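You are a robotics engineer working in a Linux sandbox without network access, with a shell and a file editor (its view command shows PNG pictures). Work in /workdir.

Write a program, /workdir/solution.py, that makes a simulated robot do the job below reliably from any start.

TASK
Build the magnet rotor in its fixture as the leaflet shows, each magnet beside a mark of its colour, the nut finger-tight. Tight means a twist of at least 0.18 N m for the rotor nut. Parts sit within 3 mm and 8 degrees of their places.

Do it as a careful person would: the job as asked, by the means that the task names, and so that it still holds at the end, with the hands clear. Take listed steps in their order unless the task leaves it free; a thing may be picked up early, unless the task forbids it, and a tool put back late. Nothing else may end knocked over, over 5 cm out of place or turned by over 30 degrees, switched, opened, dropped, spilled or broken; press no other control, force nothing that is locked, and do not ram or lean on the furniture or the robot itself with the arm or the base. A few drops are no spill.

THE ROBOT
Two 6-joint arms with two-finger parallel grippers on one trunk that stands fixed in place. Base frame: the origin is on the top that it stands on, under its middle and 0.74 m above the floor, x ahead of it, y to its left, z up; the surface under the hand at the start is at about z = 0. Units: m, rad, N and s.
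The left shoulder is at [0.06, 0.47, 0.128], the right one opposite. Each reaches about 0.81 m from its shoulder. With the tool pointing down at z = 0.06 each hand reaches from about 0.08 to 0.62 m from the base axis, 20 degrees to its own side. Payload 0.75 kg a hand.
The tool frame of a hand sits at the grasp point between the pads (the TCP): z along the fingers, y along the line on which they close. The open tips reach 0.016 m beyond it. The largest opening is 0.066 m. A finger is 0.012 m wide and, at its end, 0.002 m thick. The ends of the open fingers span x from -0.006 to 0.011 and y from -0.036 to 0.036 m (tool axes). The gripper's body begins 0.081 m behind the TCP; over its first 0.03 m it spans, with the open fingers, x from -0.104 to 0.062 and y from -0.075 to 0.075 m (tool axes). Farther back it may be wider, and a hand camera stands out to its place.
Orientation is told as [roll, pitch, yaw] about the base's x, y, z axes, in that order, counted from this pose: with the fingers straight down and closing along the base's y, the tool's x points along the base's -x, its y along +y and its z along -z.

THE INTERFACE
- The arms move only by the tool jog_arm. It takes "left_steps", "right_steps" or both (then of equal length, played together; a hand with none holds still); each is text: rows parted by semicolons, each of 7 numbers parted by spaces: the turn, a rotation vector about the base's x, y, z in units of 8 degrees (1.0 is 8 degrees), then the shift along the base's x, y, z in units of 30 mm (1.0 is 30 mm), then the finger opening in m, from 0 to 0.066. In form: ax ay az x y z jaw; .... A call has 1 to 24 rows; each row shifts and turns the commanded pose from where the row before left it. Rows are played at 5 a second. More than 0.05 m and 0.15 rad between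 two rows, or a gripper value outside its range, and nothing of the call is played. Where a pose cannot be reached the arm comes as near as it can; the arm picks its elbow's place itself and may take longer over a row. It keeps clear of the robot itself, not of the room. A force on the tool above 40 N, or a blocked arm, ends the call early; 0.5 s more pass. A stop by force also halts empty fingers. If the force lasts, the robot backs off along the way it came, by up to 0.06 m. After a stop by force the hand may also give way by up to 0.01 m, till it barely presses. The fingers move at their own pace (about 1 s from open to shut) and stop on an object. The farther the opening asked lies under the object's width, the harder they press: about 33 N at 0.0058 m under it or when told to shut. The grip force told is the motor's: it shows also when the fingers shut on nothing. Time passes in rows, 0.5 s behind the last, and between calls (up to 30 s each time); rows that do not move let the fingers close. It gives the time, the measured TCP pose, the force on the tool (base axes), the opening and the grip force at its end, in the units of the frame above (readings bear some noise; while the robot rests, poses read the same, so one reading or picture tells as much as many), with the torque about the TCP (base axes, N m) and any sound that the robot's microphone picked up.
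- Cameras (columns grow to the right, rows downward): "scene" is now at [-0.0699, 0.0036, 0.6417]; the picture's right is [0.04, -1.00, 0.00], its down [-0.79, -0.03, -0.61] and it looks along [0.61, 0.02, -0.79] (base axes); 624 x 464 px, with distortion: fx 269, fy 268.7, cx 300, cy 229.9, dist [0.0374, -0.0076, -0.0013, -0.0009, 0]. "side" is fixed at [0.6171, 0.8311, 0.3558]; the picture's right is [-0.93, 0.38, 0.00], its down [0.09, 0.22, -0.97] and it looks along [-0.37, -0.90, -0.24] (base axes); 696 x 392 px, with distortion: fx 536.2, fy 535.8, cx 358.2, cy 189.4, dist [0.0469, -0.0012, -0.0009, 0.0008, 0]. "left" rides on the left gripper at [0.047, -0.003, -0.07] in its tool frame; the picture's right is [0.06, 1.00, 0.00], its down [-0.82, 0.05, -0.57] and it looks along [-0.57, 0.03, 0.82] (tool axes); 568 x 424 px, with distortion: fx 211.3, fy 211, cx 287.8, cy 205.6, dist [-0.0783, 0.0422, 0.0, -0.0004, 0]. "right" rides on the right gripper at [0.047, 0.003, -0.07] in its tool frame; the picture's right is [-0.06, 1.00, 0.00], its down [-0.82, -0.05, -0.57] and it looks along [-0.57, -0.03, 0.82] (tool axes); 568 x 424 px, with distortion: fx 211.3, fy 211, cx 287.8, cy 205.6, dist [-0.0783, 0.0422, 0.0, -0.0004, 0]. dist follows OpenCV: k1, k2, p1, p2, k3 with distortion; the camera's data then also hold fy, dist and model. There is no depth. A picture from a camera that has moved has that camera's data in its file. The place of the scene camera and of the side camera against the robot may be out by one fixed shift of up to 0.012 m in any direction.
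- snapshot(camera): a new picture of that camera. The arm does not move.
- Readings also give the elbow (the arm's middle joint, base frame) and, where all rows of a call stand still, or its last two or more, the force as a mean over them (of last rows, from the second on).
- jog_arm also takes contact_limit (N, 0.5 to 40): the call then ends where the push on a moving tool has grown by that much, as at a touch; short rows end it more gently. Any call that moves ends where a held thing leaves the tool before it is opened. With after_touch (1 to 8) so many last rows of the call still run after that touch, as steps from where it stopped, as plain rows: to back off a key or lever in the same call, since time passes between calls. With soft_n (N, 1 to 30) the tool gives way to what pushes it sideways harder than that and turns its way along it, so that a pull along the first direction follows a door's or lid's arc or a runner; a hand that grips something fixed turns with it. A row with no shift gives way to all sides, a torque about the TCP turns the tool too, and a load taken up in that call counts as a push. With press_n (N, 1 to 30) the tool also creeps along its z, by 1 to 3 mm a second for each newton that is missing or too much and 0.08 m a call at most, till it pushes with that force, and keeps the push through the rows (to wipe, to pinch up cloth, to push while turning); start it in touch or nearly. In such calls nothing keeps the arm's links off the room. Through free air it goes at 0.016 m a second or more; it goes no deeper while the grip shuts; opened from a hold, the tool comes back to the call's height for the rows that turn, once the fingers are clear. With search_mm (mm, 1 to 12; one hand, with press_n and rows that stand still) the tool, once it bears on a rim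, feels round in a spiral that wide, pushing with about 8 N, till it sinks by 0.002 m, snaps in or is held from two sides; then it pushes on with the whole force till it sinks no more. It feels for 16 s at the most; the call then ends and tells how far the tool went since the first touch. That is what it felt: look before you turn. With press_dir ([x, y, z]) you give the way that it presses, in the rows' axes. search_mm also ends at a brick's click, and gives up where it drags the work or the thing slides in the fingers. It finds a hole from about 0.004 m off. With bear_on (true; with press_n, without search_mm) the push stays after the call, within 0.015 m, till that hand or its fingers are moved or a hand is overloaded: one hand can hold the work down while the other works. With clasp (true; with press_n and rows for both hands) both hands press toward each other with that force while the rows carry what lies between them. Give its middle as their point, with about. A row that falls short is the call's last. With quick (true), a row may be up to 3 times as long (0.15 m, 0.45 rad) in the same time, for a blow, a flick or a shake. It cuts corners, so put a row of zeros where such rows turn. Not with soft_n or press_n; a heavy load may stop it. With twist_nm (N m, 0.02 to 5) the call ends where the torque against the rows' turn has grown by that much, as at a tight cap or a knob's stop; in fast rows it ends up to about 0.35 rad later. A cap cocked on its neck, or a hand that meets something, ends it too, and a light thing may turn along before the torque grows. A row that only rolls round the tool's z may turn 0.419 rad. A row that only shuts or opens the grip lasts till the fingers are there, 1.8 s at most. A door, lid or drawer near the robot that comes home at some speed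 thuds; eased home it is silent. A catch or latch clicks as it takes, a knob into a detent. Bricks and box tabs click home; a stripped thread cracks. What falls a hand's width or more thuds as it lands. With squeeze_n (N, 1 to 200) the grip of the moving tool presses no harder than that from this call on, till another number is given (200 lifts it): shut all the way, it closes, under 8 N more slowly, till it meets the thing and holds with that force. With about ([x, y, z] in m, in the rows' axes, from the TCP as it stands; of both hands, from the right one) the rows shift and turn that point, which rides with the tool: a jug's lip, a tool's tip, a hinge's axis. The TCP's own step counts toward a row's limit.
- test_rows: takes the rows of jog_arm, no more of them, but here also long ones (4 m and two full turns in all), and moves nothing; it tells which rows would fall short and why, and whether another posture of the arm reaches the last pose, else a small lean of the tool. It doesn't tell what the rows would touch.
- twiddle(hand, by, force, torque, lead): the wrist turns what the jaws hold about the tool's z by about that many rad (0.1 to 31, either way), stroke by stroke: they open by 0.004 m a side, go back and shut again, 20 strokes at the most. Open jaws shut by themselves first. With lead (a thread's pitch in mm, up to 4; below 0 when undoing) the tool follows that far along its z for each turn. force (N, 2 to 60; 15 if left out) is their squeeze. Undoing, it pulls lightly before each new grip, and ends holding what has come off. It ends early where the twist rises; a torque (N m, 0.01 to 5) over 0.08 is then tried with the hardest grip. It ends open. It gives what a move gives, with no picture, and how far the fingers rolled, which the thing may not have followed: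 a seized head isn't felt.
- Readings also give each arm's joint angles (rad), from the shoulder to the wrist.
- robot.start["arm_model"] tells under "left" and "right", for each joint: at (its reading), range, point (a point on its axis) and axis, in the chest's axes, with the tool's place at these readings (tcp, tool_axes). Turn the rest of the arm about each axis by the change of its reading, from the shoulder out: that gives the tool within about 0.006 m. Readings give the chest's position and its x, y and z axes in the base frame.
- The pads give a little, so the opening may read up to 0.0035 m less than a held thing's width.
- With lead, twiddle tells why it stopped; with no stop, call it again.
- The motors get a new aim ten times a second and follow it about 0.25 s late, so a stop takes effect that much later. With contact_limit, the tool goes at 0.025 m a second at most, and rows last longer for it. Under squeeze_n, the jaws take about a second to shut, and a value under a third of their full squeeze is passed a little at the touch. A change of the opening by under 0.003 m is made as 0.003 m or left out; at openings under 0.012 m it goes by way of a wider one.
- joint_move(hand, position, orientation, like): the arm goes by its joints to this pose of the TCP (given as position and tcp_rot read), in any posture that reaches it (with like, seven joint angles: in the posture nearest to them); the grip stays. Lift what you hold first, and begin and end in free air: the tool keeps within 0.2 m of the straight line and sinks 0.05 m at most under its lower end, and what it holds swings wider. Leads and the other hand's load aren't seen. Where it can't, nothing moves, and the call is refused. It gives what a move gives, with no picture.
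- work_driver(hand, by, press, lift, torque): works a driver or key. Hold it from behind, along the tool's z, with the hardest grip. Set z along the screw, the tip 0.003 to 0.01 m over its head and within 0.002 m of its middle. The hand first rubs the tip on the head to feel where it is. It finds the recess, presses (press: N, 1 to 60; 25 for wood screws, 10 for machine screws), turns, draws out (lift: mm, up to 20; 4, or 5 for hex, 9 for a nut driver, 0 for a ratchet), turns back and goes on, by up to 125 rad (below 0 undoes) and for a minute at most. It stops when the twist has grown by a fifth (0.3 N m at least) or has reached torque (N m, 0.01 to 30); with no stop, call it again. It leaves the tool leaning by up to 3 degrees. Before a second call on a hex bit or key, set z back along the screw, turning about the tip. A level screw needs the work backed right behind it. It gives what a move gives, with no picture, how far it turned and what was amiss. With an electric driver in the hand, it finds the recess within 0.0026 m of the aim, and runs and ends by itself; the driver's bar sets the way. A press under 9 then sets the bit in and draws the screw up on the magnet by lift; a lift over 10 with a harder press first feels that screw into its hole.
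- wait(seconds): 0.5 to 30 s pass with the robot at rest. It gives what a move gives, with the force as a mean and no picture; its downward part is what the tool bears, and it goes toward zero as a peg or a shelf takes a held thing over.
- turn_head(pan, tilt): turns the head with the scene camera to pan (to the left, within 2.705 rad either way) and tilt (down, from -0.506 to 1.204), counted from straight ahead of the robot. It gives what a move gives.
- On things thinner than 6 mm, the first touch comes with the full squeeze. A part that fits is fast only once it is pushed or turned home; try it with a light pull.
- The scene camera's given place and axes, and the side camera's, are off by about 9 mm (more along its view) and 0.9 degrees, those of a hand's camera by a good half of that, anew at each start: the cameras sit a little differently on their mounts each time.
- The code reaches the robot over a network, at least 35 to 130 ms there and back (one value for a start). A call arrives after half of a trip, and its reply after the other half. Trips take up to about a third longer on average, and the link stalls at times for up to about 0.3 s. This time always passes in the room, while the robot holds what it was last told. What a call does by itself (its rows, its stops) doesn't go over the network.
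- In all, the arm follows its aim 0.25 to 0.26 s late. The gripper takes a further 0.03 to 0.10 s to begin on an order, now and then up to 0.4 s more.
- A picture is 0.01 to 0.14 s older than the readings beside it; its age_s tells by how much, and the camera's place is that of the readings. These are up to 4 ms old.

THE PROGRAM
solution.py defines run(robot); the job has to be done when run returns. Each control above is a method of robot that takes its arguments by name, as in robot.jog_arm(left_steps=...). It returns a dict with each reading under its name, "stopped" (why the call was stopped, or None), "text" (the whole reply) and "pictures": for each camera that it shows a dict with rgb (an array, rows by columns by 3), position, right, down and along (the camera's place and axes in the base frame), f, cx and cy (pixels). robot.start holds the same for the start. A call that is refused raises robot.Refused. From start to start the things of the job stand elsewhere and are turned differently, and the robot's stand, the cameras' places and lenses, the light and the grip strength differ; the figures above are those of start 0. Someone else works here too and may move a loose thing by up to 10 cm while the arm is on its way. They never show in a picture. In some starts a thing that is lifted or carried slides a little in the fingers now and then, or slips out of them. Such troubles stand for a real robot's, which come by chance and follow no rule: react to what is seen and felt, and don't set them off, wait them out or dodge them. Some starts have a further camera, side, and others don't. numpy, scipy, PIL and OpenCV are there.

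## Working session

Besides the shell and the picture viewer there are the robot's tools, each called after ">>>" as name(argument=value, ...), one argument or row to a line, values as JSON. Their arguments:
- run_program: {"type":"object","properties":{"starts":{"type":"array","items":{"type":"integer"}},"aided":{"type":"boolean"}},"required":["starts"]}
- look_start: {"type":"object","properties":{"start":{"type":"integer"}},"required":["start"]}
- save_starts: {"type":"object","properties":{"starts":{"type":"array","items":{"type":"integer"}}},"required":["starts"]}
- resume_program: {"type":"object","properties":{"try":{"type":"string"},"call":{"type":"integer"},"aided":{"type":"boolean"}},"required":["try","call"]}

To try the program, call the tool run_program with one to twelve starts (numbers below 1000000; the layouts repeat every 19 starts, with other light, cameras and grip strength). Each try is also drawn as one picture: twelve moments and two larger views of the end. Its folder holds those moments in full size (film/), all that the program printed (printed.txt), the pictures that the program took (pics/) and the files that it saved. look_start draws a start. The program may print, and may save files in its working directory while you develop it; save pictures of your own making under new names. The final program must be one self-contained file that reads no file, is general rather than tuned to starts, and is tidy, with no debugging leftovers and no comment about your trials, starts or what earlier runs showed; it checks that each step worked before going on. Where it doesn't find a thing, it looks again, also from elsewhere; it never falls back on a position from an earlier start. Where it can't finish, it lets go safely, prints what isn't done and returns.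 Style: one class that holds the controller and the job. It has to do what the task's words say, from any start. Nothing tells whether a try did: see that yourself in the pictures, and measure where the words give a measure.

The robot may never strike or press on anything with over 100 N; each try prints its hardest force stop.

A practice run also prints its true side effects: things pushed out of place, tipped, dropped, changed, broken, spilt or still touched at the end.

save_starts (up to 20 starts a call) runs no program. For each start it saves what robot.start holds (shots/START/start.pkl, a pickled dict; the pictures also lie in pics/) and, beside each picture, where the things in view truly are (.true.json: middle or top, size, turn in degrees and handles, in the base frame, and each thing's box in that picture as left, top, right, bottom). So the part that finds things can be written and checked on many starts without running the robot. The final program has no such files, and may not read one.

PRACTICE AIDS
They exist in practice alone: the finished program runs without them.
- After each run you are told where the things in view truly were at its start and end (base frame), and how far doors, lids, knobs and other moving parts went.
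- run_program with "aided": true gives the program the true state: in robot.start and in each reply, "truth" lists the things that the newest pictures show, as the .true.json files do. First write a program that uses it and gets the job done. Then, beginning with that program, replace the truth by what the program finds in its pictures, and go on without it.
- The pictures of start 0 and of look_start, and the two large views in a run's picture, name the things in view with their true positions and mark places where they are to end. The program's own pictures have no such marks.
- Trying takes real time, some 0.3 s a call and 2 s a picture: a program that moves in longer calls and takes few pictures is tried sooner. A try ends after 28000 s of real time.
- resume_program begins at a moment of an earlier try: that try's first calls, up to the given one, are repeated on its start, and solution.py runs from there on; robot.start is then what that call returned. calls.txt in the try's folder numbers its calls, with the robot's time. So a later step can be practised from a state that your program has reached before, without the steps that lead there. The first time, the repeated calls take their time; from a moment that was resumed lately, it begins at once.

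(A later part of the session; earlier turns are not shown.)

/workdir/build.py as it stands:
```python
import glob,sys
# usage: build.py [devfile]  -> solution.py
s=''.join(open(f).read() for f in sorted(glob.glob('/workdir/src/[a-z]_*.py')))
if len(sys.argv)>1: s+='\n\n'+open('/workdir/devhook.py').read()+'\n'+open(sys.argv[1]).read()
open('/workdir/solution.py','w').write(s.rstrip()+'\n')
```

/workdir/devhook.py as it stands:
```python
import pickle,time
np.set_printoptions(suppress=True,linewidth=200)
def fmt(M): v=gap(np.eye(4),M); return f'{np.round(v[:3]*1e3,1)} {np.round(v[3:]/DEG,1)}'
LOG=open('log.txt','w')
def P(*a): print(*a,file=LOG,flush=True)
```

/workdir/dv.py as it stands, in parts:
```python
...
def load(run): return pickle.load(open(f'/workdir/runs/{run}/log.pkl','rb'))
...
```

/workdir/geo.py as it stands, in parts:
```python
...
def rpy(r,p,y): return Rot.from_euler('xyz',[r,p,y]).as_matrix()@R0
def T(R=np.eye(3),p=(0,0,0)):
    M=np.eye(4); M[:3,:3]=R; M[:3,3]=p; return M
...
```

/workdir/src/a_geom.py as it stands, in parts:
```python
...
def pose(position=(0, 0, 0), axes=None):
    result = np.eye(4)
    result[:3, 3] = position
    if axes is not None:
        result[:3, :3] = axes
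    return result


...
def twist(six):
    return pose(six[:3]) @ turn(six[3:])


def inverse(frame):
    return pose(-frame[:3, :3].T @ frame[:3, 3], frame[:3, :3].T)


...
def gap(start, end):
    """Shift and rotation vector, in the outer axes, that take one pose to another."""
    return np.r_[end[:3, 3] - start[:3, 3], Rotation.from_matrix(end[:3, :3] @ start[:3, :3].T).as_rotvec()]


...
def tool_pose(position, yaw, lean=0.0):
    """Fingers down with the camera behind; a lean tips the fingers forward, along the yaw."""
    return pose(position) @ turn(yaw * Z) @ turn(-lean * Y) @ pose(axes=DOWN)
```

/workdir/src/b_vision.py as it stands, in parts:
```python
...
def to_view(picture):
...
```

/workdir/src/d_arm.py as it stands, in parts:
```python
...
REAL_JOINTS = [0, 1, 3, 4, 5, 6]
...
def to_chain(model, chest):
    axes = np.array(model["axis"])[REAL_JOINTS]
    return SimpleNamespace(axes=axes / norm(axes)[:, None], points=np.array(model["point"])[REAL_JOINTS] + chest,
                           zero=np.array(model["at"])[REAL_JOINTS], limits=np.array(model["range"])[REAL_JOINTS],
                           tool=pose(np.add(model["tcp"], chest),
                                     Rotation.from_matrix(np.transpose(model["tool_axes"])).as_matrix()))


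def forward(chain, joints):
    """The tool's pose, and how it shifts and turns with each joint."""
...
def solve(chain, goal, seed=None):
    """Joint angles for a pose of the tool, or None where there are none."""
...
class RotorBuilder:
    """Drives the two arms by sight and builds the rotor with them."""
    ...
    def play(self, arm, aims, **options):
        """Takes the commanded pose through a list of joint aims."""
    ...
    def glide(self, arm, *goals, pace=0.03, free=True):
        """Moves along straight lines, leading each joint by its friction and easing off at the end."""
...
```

```bash
cd /workdir && python - <<'E'
from dv import *
import geo
r='005_start11'; L=load(r); st=pickle.load(open(f'runs/{r}/start.pkl','rb')); h='right'
ch=to_chain(st['arm_model'][h],st['chest position']); M=[];D=[];E=[]
for tag,hh,o,rd in L[:38]:
    v=to_view(o['pictures'][h]); T=pose(rd[h+'_position'],geo.rpy(*rd[h+'_tcp_rot'])); M.append(inverse(T)@v.pose)
    q=np.array(rd[h+'_joint angles'])[REAL_JOINTS]; D.append(gap(forward(ch,q)[0],T)); E.append((q,v.pose))
m=np.array([gap(M[0],x) for x in M])*1e3; print('mount sd',m.std(0).round(2)); print('fk-read',(np.mean(D,0)*1e3).round(2),(np.std(D,0)*1e3).round(2))
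Mm=twist(m.mean(0)*1e-3*[0,0,0,1,1,1])@M[0]; Mm[:3,3]=np.mean([x[:3,3] for x in M],0)
d=np.array([solve(ch,c@inverse(Mm),q)-q for q,c in E])*1e3; print('cam-joints',d.mean(0).round(2),d.std(0).round(2))
print([ (rd['left_position'],rd['left_tcp_rot'],rd['left_joint angles']) for *_,rd in L[2:6]])
E
cat > d2.py <<'E'
def run(robot):
    b=RotorBuilder(robot); out=[]
    arm=b.arms[0]; b.glide(b.arms[1],tool_pose([.25,.4,.25],0))
    b.glide(arm,tool_pose([.22,.03,.14],0)); b.glide(arm,tool_pose([.22,.03,.14],0)); a0=arm.aim.copy()
    note=b.note
    def note2(r): out.append((arm.aim.copy(),{k:v for k,v in r.items() if k!='pictures'})); return note(r)
    b.note=note2
    amp=np.array([.008,.03,.045,.014,.014,.01])
    tri=np.r_[np.arange(0,1,.1),np.arange(1,-1,-.1),np.arange(-1,1.01,.1)]
    for s in tri: b.play(arm,[a0+s*amp*[1,-1,1,1,-1,1]]*3)
    for i in range(3): b.note(robot.wait(seconds=2))
    for s in (0,-1,0,1,0,-.8,0,.8,0,-.6,0,.6,0,-.4,0,.4,0):
        b.play(arm,[a0+s*amp*[1,-1,1,1,-1,1]]*1); b.note(robot.wait(seconds=.5)); b.note(robot.wait(seconds=2))
    pickle.dump((robot.start,out),open('sys.pkl','wb'))
E
python build.py d2.py
```

```text
mount sd [0.18 0.19 0.12 0.69 0.71 0.67]
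fk-read [-0.07  0.06 -0.12  0.02 -0.56  0.1 ] [0.28 0.24 0.34 0.98 0.75 1.05]
cam-joints [ 0.28 -0.3   0.93 -0.08 -1.1   0.21] [0.74 0.74 0.88 0.51 0.84 0.71]
[([0.25, 0.3999, 0.2529], [0.002, -0.004, -0.002], [0.356, -0.515, 0.0, 1.97, -0.002, 1.684, 0.353]), ([0.25, 0.4001, 0.2527], [0.002, -0.004, -0.002], [0.356, -0.515, 0.0, 1.972, -0.002, 1.682, 0.353]), ([0.2499, 0.4001, 0.2526], [0.002, -0.004, -0.002], [0.356, -0.517, 0.0, 1.972, -0.002, 1.682, 0.353]), ([0.2498, 0.4001, 0.2526], [0.002, -0.004, -0.002], [0.356, -0.517, 0.0, 1.974, -0.002, 1.682, 0.353])]
```

>>> run_program(
  starts=[7],
)

```text
start 7: the program ran to its end; ended at 155 s after 108 calls; force stops 0; side effects: none; picture: runs/008_start7/film.png
truly, at the start (base frame, m): collared shaft middle [0.25, 0.407, 0.06], turned 19.0 degrees; rotor core middle [0.36, 0.188, 0.02], turned -138.0 degrees; red magnet middle [0.149, -0.116, 0.026], turned -90.0 degrees; blue magnet middle [0.201, -0.116, 0.026], turned -90.0 degrees; red magnet middle [0.149, -0.16, 0.026], turned -90.0 degrees; blue magnet middle [0.201, -0.16, 0.026], turned -90.0 degrees; red magnet middle [0.149, -0.204, 0.026], turned -90.0 degrees; blue magnet middle [0.201, -0.204, 0.026], turned -90.0 degrees; balance ring middle [0.336, -0.066, 0.005], turned 119.0 degrees; rotor nut middle [0.266, -0.226, 0.006], turned 118.0 degrees; leaflet middle [0.565, 0.099, 0.133], turned -93.0 degrees
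truly, at the end (base frame, m): collared shaft middle [0.25, 0.407, 0.06], turned 19.0 degrees; rotor core middle [0.36, 0.188, 0.02], turned -138.0 degrees; red magnet middle [0.149, -0.116, 0.026], turned -90.0 degrees; blue magnet middle [0.201, -0.116, 0.026], turned -90.0 degrees; red magnet middle [0.149, -0.16, 0.026], turned -90.0 degrees; blue magnet middle [0.201, -0.16, 0.026], turned -90.0 degrees; red magnet middle [0.149, -0.204, 0.026], turned -90.0 degrees; blue magnet middle [0.201, -0.204, 0.026], turned -90.0 degrees; balance ring middle [0.336, -0.066, 0.005], turned 119.0 degrees; rotor nut middle [0.266, -0.226, 0.006], turned 118.0 degrees; leaflet middle [0.565, 0.099, 0.133], turned -93.0 degrees
```

```bash
cd /workdir && cat > t2.py <<'E'
from dv import *
import geo
st,out=pickle.load(open('runs/008_start7/sys.pkl','rb')); h='right'; ch=to_chain(st['arm_model'][h],st['chest position'])
a0=out[0][0]
for i,(a,rd) in enumerate(out):
    q=np.array(rd[h+'_joint angles'])[REAL_JOINTS]; T=pose(rd[h+'_position'],geo.rpy(*rd[h+'_tcp_rot'])); qi=solve(ch,T,q)
    if i<51 and i%2 : continue
    print(i,round(rd['time_s'],1),'aim',((a-a0)*1e3).round().astype(int),'q',((q-a0)*1e3).round().astype(int),'ik',((qi-a0)*1e3).round().astype(int),'p',((T[:3,3]-[.22,.03,.14])*1e3).round(1))
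E
python t2.py
```

```text
0 9.8 aim [0 0 0 0 0 0] q [  2  -1  22  -4 -13   0] ik [  3  -1  21  -5 -12   0] p [-0.5 -1.5 -4.2]
2 12.3 aim [ 2 -6  9  3 -3  2] q [  4  -2  29  -4 -15   1] ik [  3  -2  29  -5 -15   0] p [-1.2 -2.3 -6.2]
4 14.7 aim [  3 -12  18   6  -6   4] q [  6  -2  38  -6 -19   3] ik [  7  -4  40  -6 -20   3] p [-2.9 -2.9 -8. ]
6 17.1 aim [  5 -18  27   8  -8   6] q [  8  -4  43   3 -19   5] ik [  7  -5  44   4 -19   3] p [-5.2 -3.4 -9. ]
8 19.5 aim [  6 -24  36  11 -11   8] q [  8  -6  50   3 -20   5] ik [  7  -6  49   3 -19   3] p [-5.4 -4.4 -9.9]
10 21.9 aim [  8 -30  45  14 -14  10] q [ 11 -13  59   3 -22   8] ik [ 11 -12  57   3 -21   7] p [-7.9 -4.9 -9.2]
12 24.3 aim [  6 -24  36  11 -11   8] q [ 11 -15  59   5 -22   8] ik [ 11 -13  57   4 -22   7] p [-7.8 -4.8 -8.6]
14 26.7 aim [  5 -18  27   8  -8   6] q [ 11 -15  52   5 -20   8] ik [ 10 -15  52   3 -20   8] p [-7.3 -4.2 -6. ]
16 29.1 aim [  3 -12  18   6  -6   4] q [  8 -15  39   5 -13   7] ik [  9 -15  39   3 -13   7] p [-6.  -3.3 -2.1]
18 31.5 aim [ 2 -6  9  3 -3  2] q [  8 -15  38  -1 -12   7] ik [  7 -14  35   0 -11   5] p [-4.7 -3.5 -1.6]
20 33.9 aim [0 0 0 0 0 0] q [  6 -13  27  -6 -13   3] ik [  5 -13  26  -4 -13   3] p [-2.  -2.   0.9]
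22 36.4 aim [-2  6 -9 -3  3 -2] q [  2 -13  25  -6 -13   1] ik [  2 -13  27  -4 -13   1] p [-0.8 -2.4  0.2]
24 38.8 aim [ -3  12 -18  -6   6  -4] q [  2   1   5 -14  -5   0] ik [  1   2   3 -13  -3  -1] p [ 2.6 -0.7 -0.2]
26 41.2 aim [ -5  18 -27  -8   8  -6] q [  2   5   1 -14  -5   0] ik [  1   5   1 -13  -4  -1] p [ 2.8 -0.1 -1.3]
28 43.6 aim [ -6  24 -36 -11  11  -8] q [ -1  12  -9 -14  -1  -2] ik [ -1  12 -12 -14   0  -3] p [ 4.6  1.3 -1.1]
30 46.0 aim [ -8  30 -45 -14  14 -10] q [ -5  17 -18 -14   0  -6] ik [ -5  16 -16 -14   0  -5] p [ 6.9  1.4 -2. ]
32 48.5 aim [ -6  24 -36 -11  11  -8] q [ -5  18 -18 -14   0  -6] ik [ -6  16 -16 -14  -1  -6] p [ 7.   1.4 -2.1]
34 50.9 aim [ -5  18 -27  -8   8  -6] q [ -5  18 -16 -14   0  -6] ik [ -5  17 -16 -15   0  -5] p [ 6.9  1.3 -2.7]
36 53.3 aim [ -3  12 -18  -6   6  -4] q [ -1  17  -4 -14  -1  -4] ik [ -1  18  -4 -16   0  -3] p [ 4.4 -0.1 -6.4]
38 55.7 aim [-2  6 -9 -3  3 -2] q [  1  17  -2 -11  -1  -2] ik [  0  16  -1 -12  -3  -2] p [ 3.1  0.2 -6.6]
40 58.3 aim [0 0 0 0 0 0] q [  2  15  10 -11  -3   1] ik [  3  15  11 -11  -4   1] p [ 0.8 -1.5 -9.7]
42 60.7 aim [ 2 -6  9  3 -3  2] q [  6  15  19 -11  -7   3] ik [  5  14  19 -10  -7   3] p [ -0.7  -2.1 -11.2]
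44 63.1 aim [  3 -12  18   6  -6   4] q [  6   6  31  -6 -17   5] ik [  5   6  31  -6 -16   3] p [ -2.1  -2.2 -11. ]
46 65.5 aim [  5 -18  27   8  -8   6] q [  9   3  38  -6 -17   7] ik [  8   2  36  -6 -15   6] p [ -3.8  -3.  -10.1]
48 67.9 aim [  6 -24  36  11 -11   8] q [  9  -6  46   3 -17   7] ik [  8  -4  45   2 -15   6] p [-5.8 -4.3 -9.5]
50 70.3 aim [  8 -30  45  14 -14  10] q [ 13 -11  57   3 -20  10] ik [ 12 -12  57   3 -21  10] p [-8.3 -4.9 -8.9]
51 72.9 aim [  8 -30  45  14 -14  10] q [ 13 -13  57   3 -20  10] ik [ 12 -13  57   3 -19  10] p [-8.4 -5.  -8.4]
52 75.5 aim [  8 -30  45  14 -14  10] q [ 13 -15  59   3 -20  10] ik [ 13 -15  59   3 -22  10] p [-8.6 -4.9 -8.2]
53 78.1 aim [  8 -30  45  14 -14  10] q [ 13 -16  59   3 -22  10] ik [ 13 -16  59   3 -22  11] p [-8.7 -5.  -7.8]
54 78.9 aim [0 0 0 0 0 0] q [  8 -13  29  -6 -12   5] ik [  6 -14  31  -5 -14   4] p [-2.8 -2.5 -0.3]
55 80.0 aim [0 0 0 0 0 0] q [  6 -13  27  -6 -12   5] ik [  6 -13  29  -5 -13   4] p [-2.7 -2.3 -0.2]
56 82.6 aim [0 0 0 0 0 0] q [  6 -11  25  -6 -12   5] ik [  6 -12  27  -5 -12   4] p [-2.6 -2.1 -0.1]
57 83.5 aim [ -8  30 -45 -14  14 -10] q [ -5  18 -16 -16   2  -6] ik [ -5  18 -17 -17   3  -5] p [ 6.8  1.1 -2.5]
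58 84.6 aim [ -8  30 -45 -14  14 -10] q [ -5  18 -16 -16   0  -6] ik [ -5  18 -17 -17   0  -7] p [ 7.1  1.5 -2.6]
59 87.2 aim [ -8  30 -45 -14  14 -10] q [ -5  18 -16 -16   0  -6] ik [ -5  18 -17 -17   0  -7] p [ 7.2  1.5 -2.8]
60 88.0 aim [0 0 0 0 0 0] q [  2  18  10 -11  -3   0] ik [  1  18   9 -10  -2  -1] p [  1.4  -1.6 -10.6]
61 89.0 aim [0 0 0 0 0 0] q [  2  18  12 -11  -3   1] ik [  3  17  12 -11  -2   1] p [  0.6  -1.9 -11.1]
62 91.6 aim [0 0 0 0 0 0] q [  2  17  13 -11  -3   1] ik [  3  15  15 -10  -5   1] p [  0.5  -2.  -10.7]
63 92.4 aim [  8 -30  45  14 -14  10] q [ 11 -13  55   3 -20   8] ik [ 11 -11  53   3 -17   9] p [-7.8 -4.8 -8.2]
64 93.5 aim [  8 -30  45  14 -14  10] q [ 11 -13  57   3 -20   8] ik [ 11 -13  56   3 -19   9] p [-8.  -5.1 -8.3]
65 96.1 aim [  8 -30  45  14 -14  10] q [ 11 -15  59   3 -22   8] ik [ 11 -15  59   4 -21   9] p [-8.2 -5.2 -7.8]
66 96.9 aim [0 0 0 0 0 0] q [ 6 -9 22 -4 -8  5] ik [ 5 -9 20 -5 -6  3] p [-2.1 -2.   0.2]
67 98.0 aim [0 0 0 0 0 0] q [ 6 -9 20 -4 -7  5] ik [ 5 -8 18 -5 -6  3] p [-1.9 -1.8  0.3]
68 100.6 aim [0 0 0 0 0 0] q [ 6 -8 19 -6 -7  5] ik [ 5 -9 20 -5 -8  3] p [-1.8 -1.7  0.4]
69 101.5 aim [ -6  24 -36 -11  11  -8] q [ -1  13 -13 -14   4  -2] ik [ -1  13 -12 -15   4  -1] p [ 4.3  0.6 -1.6]
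70 102.6 aim [ -6  24 -36 -11  11  -8] q [ -1  13 -13 -16   4  -2] ik [ -1  14 -13 -17   4  -1] p [ 4.7  0.7 -1.6]
71 105.4 aim [ -6  24 -36 -11  11  -8] q [ -1  15 -15 -16   4  -2] ik [ -1  14 -15 -17   3  -1] p [ 5.   1.  -1.6]
72 106.5 aim [0 0 0 0 0 0] q [ 2 15 13 -8 -5  1] ik [ 2 15 11 -8 -5  0] p [ 0.4 -1.  -9.5]
73 107.6 aim [0 0 0 0 0 0] q [ 2 13 13 -8 -7  1] ik [ 3 15 11 -8 -5  1] p [ 0.3 -1.  -9.3]
74 110.2 aim [0 0 0 0 0 0] q [ 2 13 13 -8 -7  1] ik [ 2 15  9 -8 -3  0] p [ 0.4 -1.1 -8.8]
75 111.0 aim [  6 -24  36  11 -11   8] q [  8  -4  45   1 -15   5] ik [  7  -3  43   3 -14   4] p [-5.1 -4.1 -9.3]
76 112.1 aim [  6 -24  36  11 -11   8] q [  8  -4  45   1 -15   5] ik [  7  -4  44   3 -15   5] p [-5.2 -4.2 -9.3]
77 114.7 aim [  6 -24  36  11 -11   8] q [  8  -6  46   1 -15   7] ik [  7  -5  44   3 -14   5] p [-5.4 -4.3 -8.9]
78 115.5 aim [0 0 0 0 0 0] q [  4  -6  31  -1 -15   3] ik [  4  -5  29  -2 -13   4] p [-2.2 -2.3 -4. ]
79 116.6 aim [0 0 0 0 0 0] q [ 4 -6 20 -6 -8  3] ik [ 3 -6 19 -5 -8  3] p [-0.8 -1.7 -1. ]
80 119.2 aim [0 0 0 0 0 0] q [ 4 -6 19 -6 -8  3] ik [ 3 -5 16 -5 -7  3] p [-0.7 -1.5 -0.8]
81 120.0 aim [ -5  18 -27  -8   8  -6] q [ -1   3   5 -11  -7   0] ik [ -1   2   7 -10  -8  -1] p [ 2.8 -0.4 -1.6]
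82 121.1 aim [ -5  18 -27  -8   8  -6] q [ -1   5   3 -11  -7   0] ik [ -1   3   5 -10  -7  -1] p [ 3.1 -0.3 -1.5]
83 123.6 aim [ -5  18 -27  -8   8  -6] q [ -1   5   3 -11  -7   0] ik [ -2   5   2 -10  -5  -1] p [ 3.3  0.  -1.5]
84 124.5 aim [0 0 0 0 0 0] q [  2   5  13 -11 -10   3] ik [  2   4  15 -10 -11   2] p [ 0.9 -0.9 -5.1]
85 125.6 aim [0 0 0 0 0 0] q [  2   5  13 -11 -10   3] ik [  3   4  15 -10 -11   3] p [ 0.8 -0.9 -5. ]
86 128.2 aim [0 0 0 0 0 0] q [  4   5  13 -11 -10   3] ik [  3   4  15 -10 -10   3] p [ 0.7 -0.9 -4.9]
87 129.0 aim [  5 -18  27   8  -8   6] q [  6   5  34   1 -15   5] ik [  5   4  35   1 -15   5] p [ -3.6  -2.7 -10.7]
88 130.1 aim [  5 -18  27   8  -8   6] q [  6   3  36   1 -15   5] ik [  6   4  35   1 -15   6] p [ -3.8  -2.7 -10.5]
89 132.7 aim [  5 -18  27   8  -8   6] q [  6   1  36   1 -15   7] ik [  6   2  35   1 -14   6] p [ -3.9  -2.9 -10.1]
90 133.5 aim [0 0 0 0 0 0] q [  6   1  36  -1 -19   5] ik [  6   2  35  -2 -17   6] p [-3.3 -2.5 -9.9]
91 134.6 aim [0 0 0 0 0 0] q [  6   1  36  -1 -19   5] ik [  6   1  36  -1 -19   6] p [-3.2 -2.4 -9.7]
92 137.2 aim [0 0 0 0 0 0] q [  6   1  36  -2 -19   5] ik [  5   1  33  -2 -17   5] p [-2.7 -2.2 -9. ]
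93 138.0 aim [ -3  12 -18  -6   6  -4] q [  4   1  19  -9 -15   5] ik [  3   0  18  -9 -15   4] p [ 0.3 -0.5 -4. ]
94 139.1 aim [ -3  12 -18  -6   6  -4] q [  4   1  17  -9 -13   5] ik [  3   1  16  -9 -14   3] p [ 0.5 -0.4 -3.7]
95 141.7 aim [ -3  12 -18  -6   6  -4] q [  4   1  15  -9 -13   5] ik [  3   0  16  -8 -14   3] p [ 0.4 -0.2 -3.2]
96 142.5 aim [0 0 0 0 0 0] q [  4   1  20  -9 -13   5] ik [  3   1  20  -9 -14   3] p [ 0.2 -1.  -4.8]
97 143.6 aim [0 0 0 0 0 0] q [  4   1  20  -9 -13   5] ik [  3   0  21  -9 -15   4] p [ 0.1 -1.1 -4.8]
98 146.2 aim [0 0 0 0 0 0] q [  4   1  22  -9 -13   5] ik [  3   2  19  -9 -11   4] p [ 0.  -1.2 -4.8]
99 147.1 aim [  3 -12  18   6  -6   4] q [  6   1  34  -6 -15   7] ik [  6   0  33  -5 -16   6] p [-2.5 -2.5 -8.4]
100 148.2 aim [  3 -12  18   6  -6   4] q [  6  -1  39  -6 -19   7] ik [  6  -1  39  -5 -18   6] p [-2.9 -3.1 -9.5]
101 150.7 aim [  3 -12  18   6  -6   4] q [  6  -2  39  -6 -19   7] ik [  6  -2  40  -5 -18   6] p [-3.1 -3.3 -9.1]
102 151.6 aim [0 0 0 0 0 0] q [  6  -2  29  -6 -15   7] ik [  6  -1  27  -6 -14   6] p [-2.3 -1.7 -5.9]
103 152.7 aim [0 0 0 0 0 0] q [  6  -2  25  -6 -13   7] ik [  6  -2  25  -5 -13   6] p [-2.3 -1.6 -4.6]
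104 155.3 aim [0 0 0 0 0 0] q [  6  -2  25  -6 -13   7] ik [  6  -2  24  -5 -12   6] p [-2.2 -1.6 -4.5]
```

```bash
cd /workdir && cat > t2.py <<'E'
from dv import *
import geo
st,out=pickle.load(open('runs/008_start7/sys.pkl','rb')); h='right'; ch=to_chain(st['arm_model'][h],st['chest position'])
a0=out[0][0]; A=[];Q=[];Tq=[]
for i,(a,rd) in enumerate(out):
    q=np.array(rd[h+'_joint angles'])[REAL_JOINTS]; J=forward(ch,q)[1]; A.append(a-a0);Q.append(q-a0);Tq.append(J.T@np.r_[rd[h+'_wrist_force'],rd[h+'_moment']])
A,Q,Tq=map(np.array,(A,Q,Tq))
W,H=1800,230; im=np.full((6*H,W,3),255,np.uint8)
for j in range(6):
    c=np.polyfit((A-Q)[:,j],Tq[:,j],1); print(j,c,np.std(np.polyval(c,(A-Q)[:,j])-Tq[:,j]))
    s=100/abs(A[:,j]).max()*.8
    for y,col in ((A[:,j],(0,0,0)),(Q[:,j]-Q[:,j].mean(),(0,0,255)),((Tq[:,j]-c[1])/c[0]+Q[:,j],(255,0,0))):
        p=np.c_[10+17*np.arange(len(y)),H*j+H/2-y*s].astype(np.int32); cv2.polylines(im,[p],False,col,1,cv2.LINE_AA)
        for u in p: cv2.circle(im,tuple(map(int,u)),2,col,-1)
cv2.imwrite('v/a.png',im); print(out[5][1]['text'])
E
python t2.py
```

```text
0 [-45.90478053  -0.15694312] 0.2699358564693863
1 [62.54628488  0.31475655] 0.8823978622991457
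2 [-323.61510516   -7.36463606] 2.1696157067212862
3 [-20.87211334   0.14988093] 0.11877292102888534
4 [330.46050259  -4.17374309] 2.282662261345583
5 [-3.74663651 -0.0094641 ] 0.022553516866809818
time_s: 15.9
left_position: [0.2487, 0.4013, 0.2547]
left_tcp_rot: [-0.012, 0.002, 0.0]
left_wrist_force: [-1.7, 0.2, -0.4]
left_mean force: [-2.36, 0.96, -1.67]
left_moment: [0.12, 0.04, -0.02]
left_width: 0.066
left_finger_force: 0.1
left_joint angles: [0.339, -0.52, 0.0, 1.97, 0.012, 1.689, 0.339]
left_elbow: [-0.0321, 0.5021, 0.418]
right_position: [0.2168, 0.0268, 0.1316]
right_tcp_rot: [-0.019, 0.012, 0.002]
right_wrist_force: [6.4, 17.2, 3.0]
right_mean force: [5.9, 17.48, 2.55]
right_moment: [-0.21, 0.13, 0.0]
right_width: 0.066
right_finger_force: 0.2
right_joint angles: [1.264, 0.632, 0.0, 0.949, 0.005, 1.581, 1.262]
right_elbow: [0.1282, -0.255, 0.335]
right joints allow a turn about the tool's z of: [1.745, -4.189]
chest position: [-0.0001, -0.0001, 0.1279]
chest axes: [[1.0, 0.0, 0.0], [0.0, 1.0, 0.0], [0.0, 0.0, 1.0]]
head pan, tilt: [0.236, 1.096]
```

View /workdir/v/a.png

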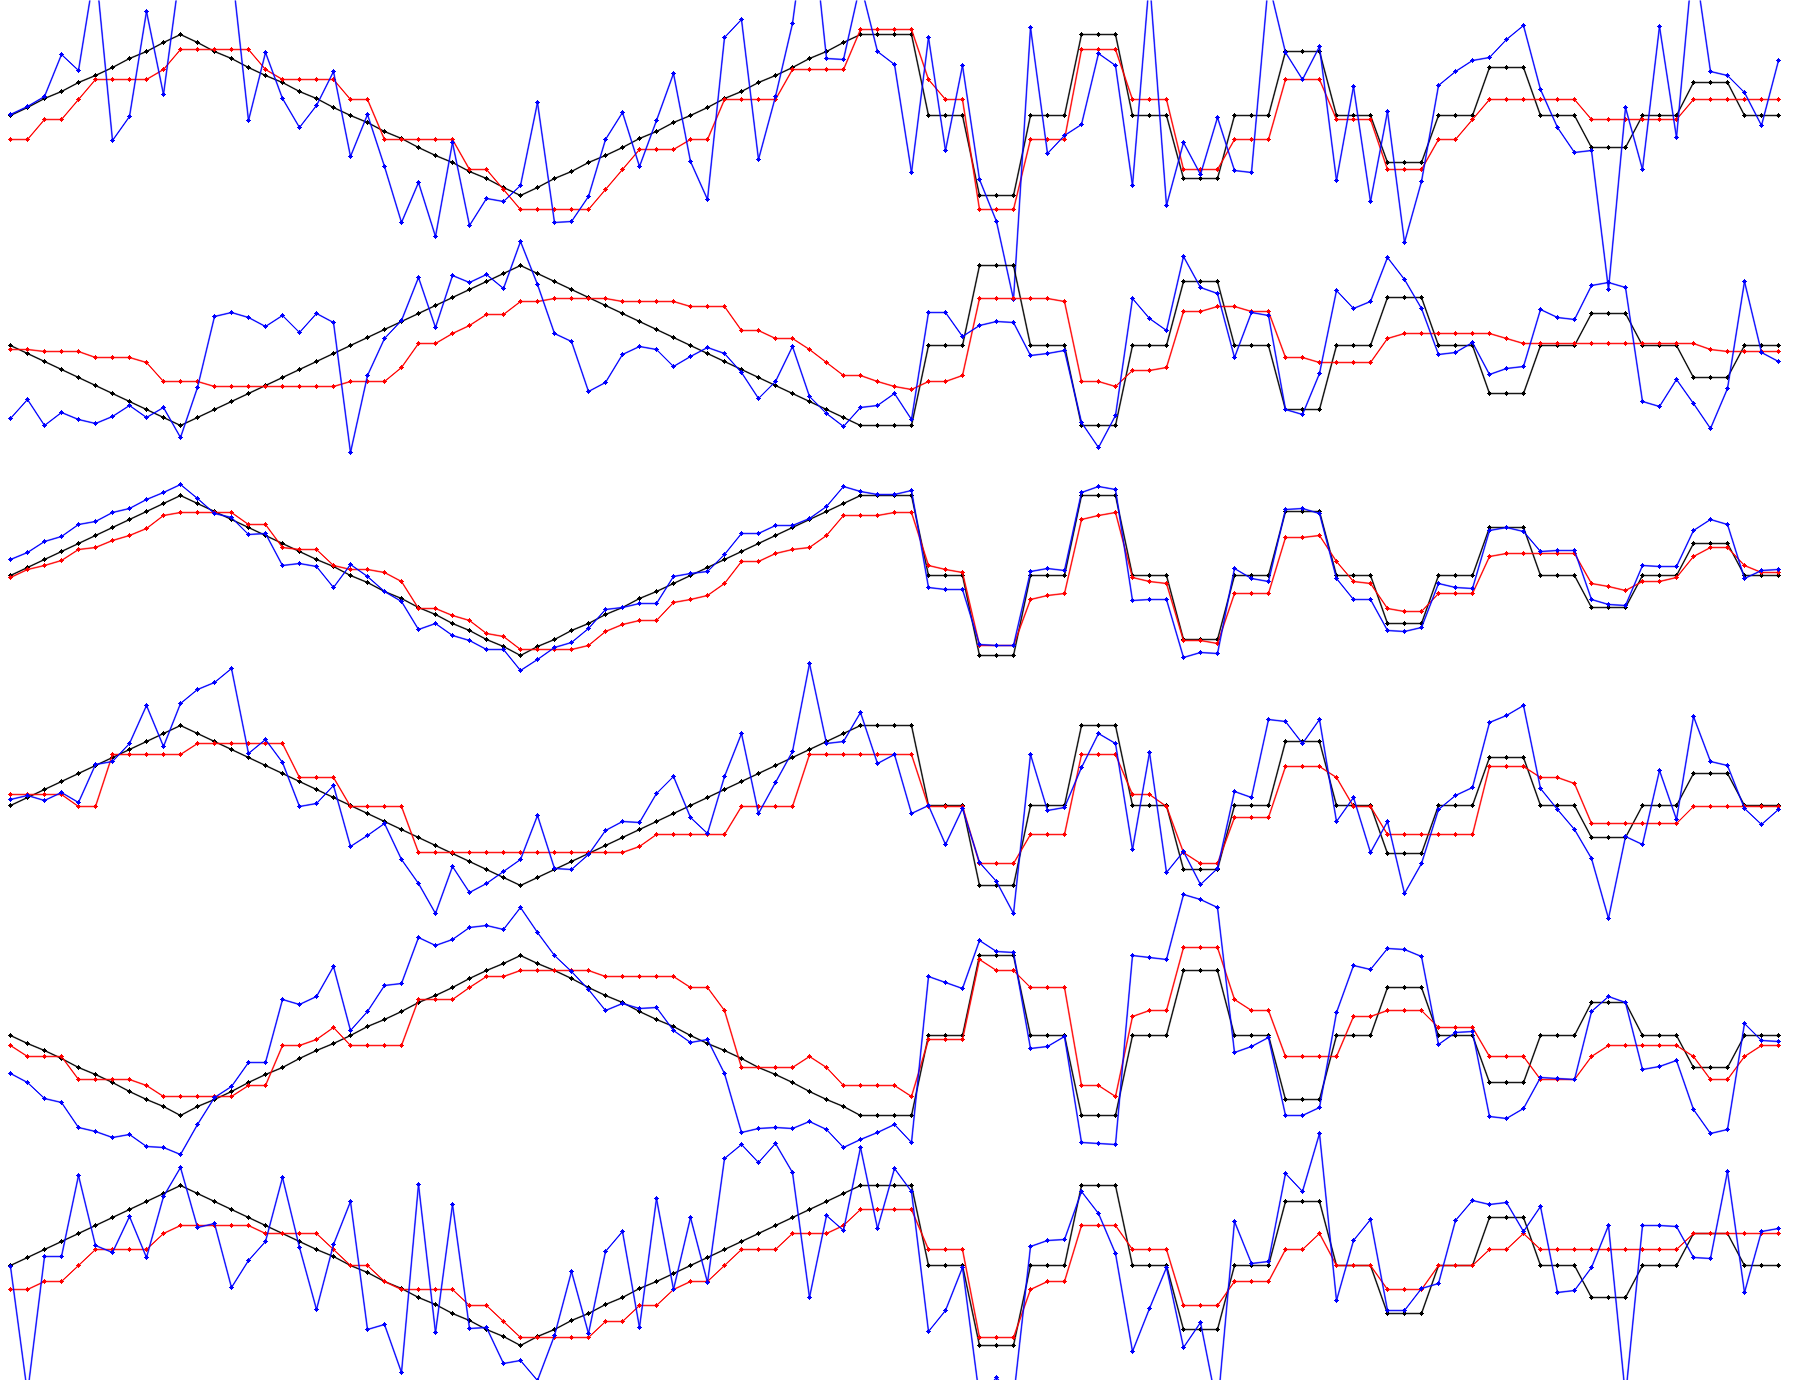

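```bash
cd /workdir && ls && cat build.py devhook.py && cat src/a_geom.py && cat src/b_vision.py
```

```text
b1.pkl
b1.py
b10.pkl
b10.py
b2.py
b3.py
b4.py
b5.pkl
b5.py
b6.pkl
b6.py
b7.py
b8.pkl
b8.py
b9.py
build.py
crop.py
d1.py
d2.py
devbase.py
devhook.py
dv.py
geo.py
mont.py
pics
runs
shots
solution.py
src
start0
t1.py
t2.py
v
import glob,sys
# usage: build.py [devfile]  -> solution.py
s=''.join(open(f).read() for f in sorted(glob.glob('/workdir/src/[a-z]_*.py')))
if len(sys.argv)>1: s+='\n\n'+open('/workdir/devhook.py').read()+'\n'+open(sys.argv[1]).read()
open('/workdir/solution.py','w').write(s.rstrip()+'\n')
import pickle,time
np.set_printoptions(suppress=True,linewidth=200)
def fmt(M): v=gap(np.eye(4),M); return f'{np.round(v[:3]*1e3,1)} {np.round(v[3:]/DEG,1)}'
LOG=open('log.txt','w')
def P(*a): print(*a,file=LOG,flush=True)
"""Builds the magnet rotor: shaft, core, red magnets, blue magnets, balance ring, nut."""
from types import SimpleNamespace

import cv2
import numpy as np
from scipy.spatial.transform import Rotation

MM, DEG = 1e-3, np.pi / 180
X, Y, Z = np.eye(3)
DOWN = np.diag([-1.0, 1.0, -1.0])


# ---------------------------------------------------------------- poses (4 x 4 matrices)

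def pose(position=(0, 0, 0), axes=None):
    result = np.eye(4)
    result[:3, 3] = position
    if axes is not None:
        result[:3, :3] = axes
    return result


def turn(vector):
    return pose(axes=cv2.Rodrigues(np.asarray(vector, float))[0])


def twist(six):
    return pose(six[:3]) @ turn(six[3:])


def inverse(frame):
    return pose(-frame[:3, :3].T @ frame[:3, 3], frame[:3, :3].T)


def apply(frame, points):
    return np.asarray(points, float) @ frame[:3, :3].T + frame[:3, 3]


def gap(start, end):
    """Shift and rotation vector, in the outer axes, that take one pose to another."""
    return np.r_[end[:3, 3] - start[:3, 3], Rotation.from_matrix(end[:3, :3] @ start[:3, :3].T).as_rotvec()]


def norm(vector):
    return np.linalg.norm(vector, axis=-1)


def wrap(angle, period=2 * np.pi):
    return (angle + period / 2) % period - period / 2


def heading(vector):
    return np.arctan2(vector[1], vector[0])


def bearing(angle):
    return np.array([np.cos(angle), np.sin(angle), 0.0])


def swing(start, end):
    """The least rotation that takes one direction to another."""
    axis = np.cross(start, end)
    return turn(axis / (norm(axis) + 1e-12) * np.arctan2(norm(axis), np.dot(start, end)))


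def upright(frame):
    return pose(frame[:3, 3], swing(frame[:3, 2], Z)[:3, :3] @ frame[:3, :3])


def tool_pose(position, yaw, lean=0.0):
    """Fingers down with the camera behind; a lean tips the fingers forward, along the yaw."""
    return pose(position) @ turn(yaw * Z) @ turn(-lean * Y) @ pose(axes=DOWN)


# ---------------------------------------------------------------- pictures and edge fitting

GAMMA = 2.2


def to_view(picture):
    axes = Rotation.from_matrix(np.c_[picture["right"], picture["down"], picture["along"]]).as_matrix()
    image = np.asarray(picture["rgb"], np.float32)
    return SimpleNamespace(image=image, light=image ** GAMMA, pose=pose(picture["position"], axes),
                           focus=np.array([picture["f"], picture.get("fy", picture["f"])]),
                           middle=np.array([picture["cx"], picture["cy"]]),
                           lens=np.array(picture.get("dist", np.zeros(5)), float), hidden=None)


def project(view, points):
    local = apply(inverse(view.pose), points)
    x, y = (np.clip(local[..., i] / np.maximum(local[..., 2], 1e-3), -2.2, 2.2) for i in (0, 1))
    r = x * x + y * y
    k1, k2, p1, p2, k3 = view.lens
    scale = 1 + r * (k1 + r * (k2 + r * k3))
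    bent = [x * scale + 2 * p1 * x * y + p2 * (r + 2 * x * x), y * scale + p1 * (r + 2 * y * y) + 2 * p2 * x * y]
    return np.stack(bent, -1) * view.focus + view.middle


def sample(image, pixels):
    grid = pixels.astype(np.float32).reshape(-1, pixels.shape[-2], 2)
    values = cv2.remap(image, grid[..., 0], grid[..., 1], cv2.INTER_LINEAR, borderMode=cv2.BORDER_REPLICATE)
    return values.reshape(pixels.shape[:-1] + image.shape[2:])


def in_sight(view, pixels):
    size = np.array(view.image.shape[1::-1])
    inside = ((pixels > 2) & (pixels < size - 3)).all(-1)
    if view.hidden is not None:
        column, row = np.moveaxis(np.clip(pixels, 0, size - 1).astype(int), -1, 0)
        inside &= view.hidden[row, column] == 0
    return inside


def hide(view, *solids):
    """The same view with the convex hulls of some point sets marked as covered."""
    hidden = np.zeros(view.image.shape[:2], np.uint8) if view.hidden is None else view.hidden.copy()
    for points in solids:
        hull = cv2.convexHull(np.round(project(view, points)).astype(np.int32))
        cv2.fillConvexPoly(hidden, hull, 1)
        cv2.polylines(hidden, [hull], True, 1, 4)
    return SimpleNamespace(**{**vars(view), "hidden": hidden})


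def outline_pixels(view, frame, edges):
    """Where edge points fall in the picture, with the outward normal and the tangent there."""
    pixels = project(view, apply(frame, edges[:, :3]))
    along = project(view, apply(frame, edges[:, :3] + 1e-4 * edges[:, 3:6])) - pixels
    along /= norm(along)[:, None] + 1e-12
    return pixels, np.c_[-along[:, 1], along[:, 0]], along


def trace(view, frame, edges, reach):
    """The picture's edge next to each model point, within reach pixels, of the colour step it asks for."""
    pixels, out, along = outline_pixels(view, frame, edges)
    steps = np.arange(-reach - 2, reach + 2.1, 0.5)
    strip = (pixels[:, None, None] + steps[:, None, None] * out[:, None, None]
             + np.array([-1.5, -0.5, 0.5, 1.5])[:, None] * along[:, None, None])
    profile = sample(view.light, strip).mean(2)
    level = (profile.mean((1, 2), keepdims=True) + 20 ** GAMMA) ** (1 - 1 / GAMMA)
    change = (profile[:, 5:-1] - profile[:, 1:-5]) / (GAMMA * level)
    slope = np.where(edges[:, 6:].any(1)[:, None], (change * edges[:, None, 6:]).sum(-1), 0.4 * norm(change))
    steps, middle = steps[4:-4], slope[:, 1:-1]
    peaks = (middle >= slope[:, 2:]) & (middle > slope[:, :-2]) & (middle > 3)
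    merit = peaks * np.sqrt(np.abs(middle)) * np.exp(-0.5 * (steps / reach) ** 2)
    best, rows = merit.argmax(1), np.arange(len(edges))
    before, at, after = (slope[rows, best + i] for i in range(3))
    offset = steps[best] + 0.25 * (before - after) / np.minimum(before - 2 * at + after, -1e-6) * (merit.max(1) > 0)
    visible = in_sight(view, pixels)
    return pixels + offset[:, None] * out, out, visible & (merit.max(1) > 0), visible


def fit(view, model, guess, doubt, reaches=(4, 3, 2, 1.5)):
    """Pose of a model from its edges. doubt: how far the guess may be out along and about its own axes.

    Returns the pose and the share of the visible edge points that agree with it."""
    six, doubt = np.zeros(6), np.asarray(doubt, float)
    for reach in reaches:
        edges = model(apply(inverse(guess @ twist(six)), view.pose[:3, 3]))
        found, out, good, visible = trace(view, guess @ twist(six), edges, reach)
        if good.sum() < 8:
            return guess, 0.0

        def misses(values):
            return ((project(view, apply(guess @ twist(values), edges[good, :3])) - found[good]) * out[good]).sum(1)

        slopes = np.array([(misses(six + 1e-5 * unit) - misses(six)) / 1e-5 for unit in np.eye(6)]).T
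        for _ in range(5):
            miss = misses(six)
            weight = 1 / (1 + (miss / (reach / 4)) ** 2) / max(0.8, reach / 2) ** 2
            six -= np.linalg.solve(slopes.T @ (slopes * weight[:, None]) + np.diag(doubt ** -2),
                                   slopes.T @ (weight * miss) + six / doubt ** 2)
    agree = np.sum(np.abs(misses(six)) < 0.8)
    return guess @ twist(six), agree / max(visible.sum(), 0.3 * len(edges))


def slide(view, model, guess, span):
    """Shifts a guess across the line of sight, by up to span pixels, to where its edges fit best."""
    edges = model(apply(inverse(guess), view.pose[:3, 3]))
    pixels, out, _ = outline_pixels(view, guess, edges)
    smooth = cv2.GaussianBlur(view.image, (0, 0), 1.3)
    slopes = np.stack([cv2.Sobel(smooth, -1, *order) / 8 for order in ((1, 0), (0, 1))], -1)
    if view.hidden is not None:
        slopes[view.hidden > 0] = 0
    slopes = np.pad(slopes, ((2 * span, 2 * span), (2 * span, 2 * span), (0, 0), (0, 0)))
    votes = np.zeros((2 * span + 1, 2 * span + 1))
    for (column, row), normal, colour in zip(np.round(pixels).astype(int) + span, out, edges[:, 6:]):
        patch = slopes[max(row, 0):row + 2 * span + 1, max(column, 0):column + 2 * span + 1]
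        if min(row, column) >= 0 and patch.shape[:2] == votes.shape:
            across = patch @ normal
            step = across @ colour if colour.any() else 0.3 * norm(across)
            votes += np.clip(step, -2, 5) - np.minimum(0.15 * norm(patch @ [normal[1], -normal[0]]), 2.5)
    row, column = np.unravel_index(votes.argmax(), votes.shape)
    centre = apply(guess, edges[:, :3].mean(0))
    sight = centre - view.pose[:3, 3]
    across = np.linalg.svd(sight[None])[2][1:]
    per_metre = (project(view, centre + 1e-4 * across) - project(view, centre)) / 1e-4
    return pose(np.linalg.solve(per_metre.T, [column - span, row - span]) @ across) @ guess


# Edge models are rows of point, tangent and the colour step from the tangent's left to its right.
ANY = (0.0, 0.0, 0.0)
TO_TABLE = (-1.0, 1.0, 0.0)
TO_BRIGHT = (0.2, 0.2, 0.2)
TO_DARK = (-0.2, -0.2, -0.2)
FROM_BRASS = (-0.9, 0.5, 0.3)
FROM_YELLOW = (-0.25, -0.25, 0.5)
FROM_COLOUR = {"red": (-0.5, 0.25, 0.25), "blue": (0.4, 0.1, -0.5)}


def line(start, end, count, step, trim=0.12):
    start, end = np.array(start, float), np.array(end, float)
    share = np.linspace(trim, 1 - trim, count)[:, None]
    return np.c_[start + share * (end - start), np.tile(np.r_[(end - start) / norm(end - start), step], (count, 1))]


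def arc(radius, height, count, step, first=0.0, last=2 * np.pi):
    angle = first + (last - first) * (np.arange(count) + 0.5) / count
    cos, sin = np.cos(angle), np.sin(angle)
    return np.c_[radius * cos, radius * sin, np.full(count, height), -sin, cos, 0 * cos, np.tile(step, (count, 1))]


def oblong(x0, x1, half, height, counts, step, trim=0.15):
    corners = [(x0, -half, height), (x1, -half, height), (x1, half, height), (x0, half, height)]
    return np.vstack([line(corners[i], corners[(i + 1) % 4], counts[i % 2], step, trim) for i in range(4)])


def flanks(eye, radius, low, high, count, step):
    """The two lines along which an upright cylinder is seen to end."""
    spread = np.arccos(min(radius / max(norm(eye[:2]), 1e-6), 1.0))
    right, left = (radius * bearing(heading(eye) + side * spread) for side in (1, -1))
    return np.vstack([line(right + low * Z, right + high * Z, count, step),
                      line(left + high * Z, left + low * Z, count, step)])


def moved(frame, edges):
    return np.c_[apply(frame, edges[:, :3]), edges[:, 3:6] @ frame[:3, :3].T, edges[:, 6:]]
```

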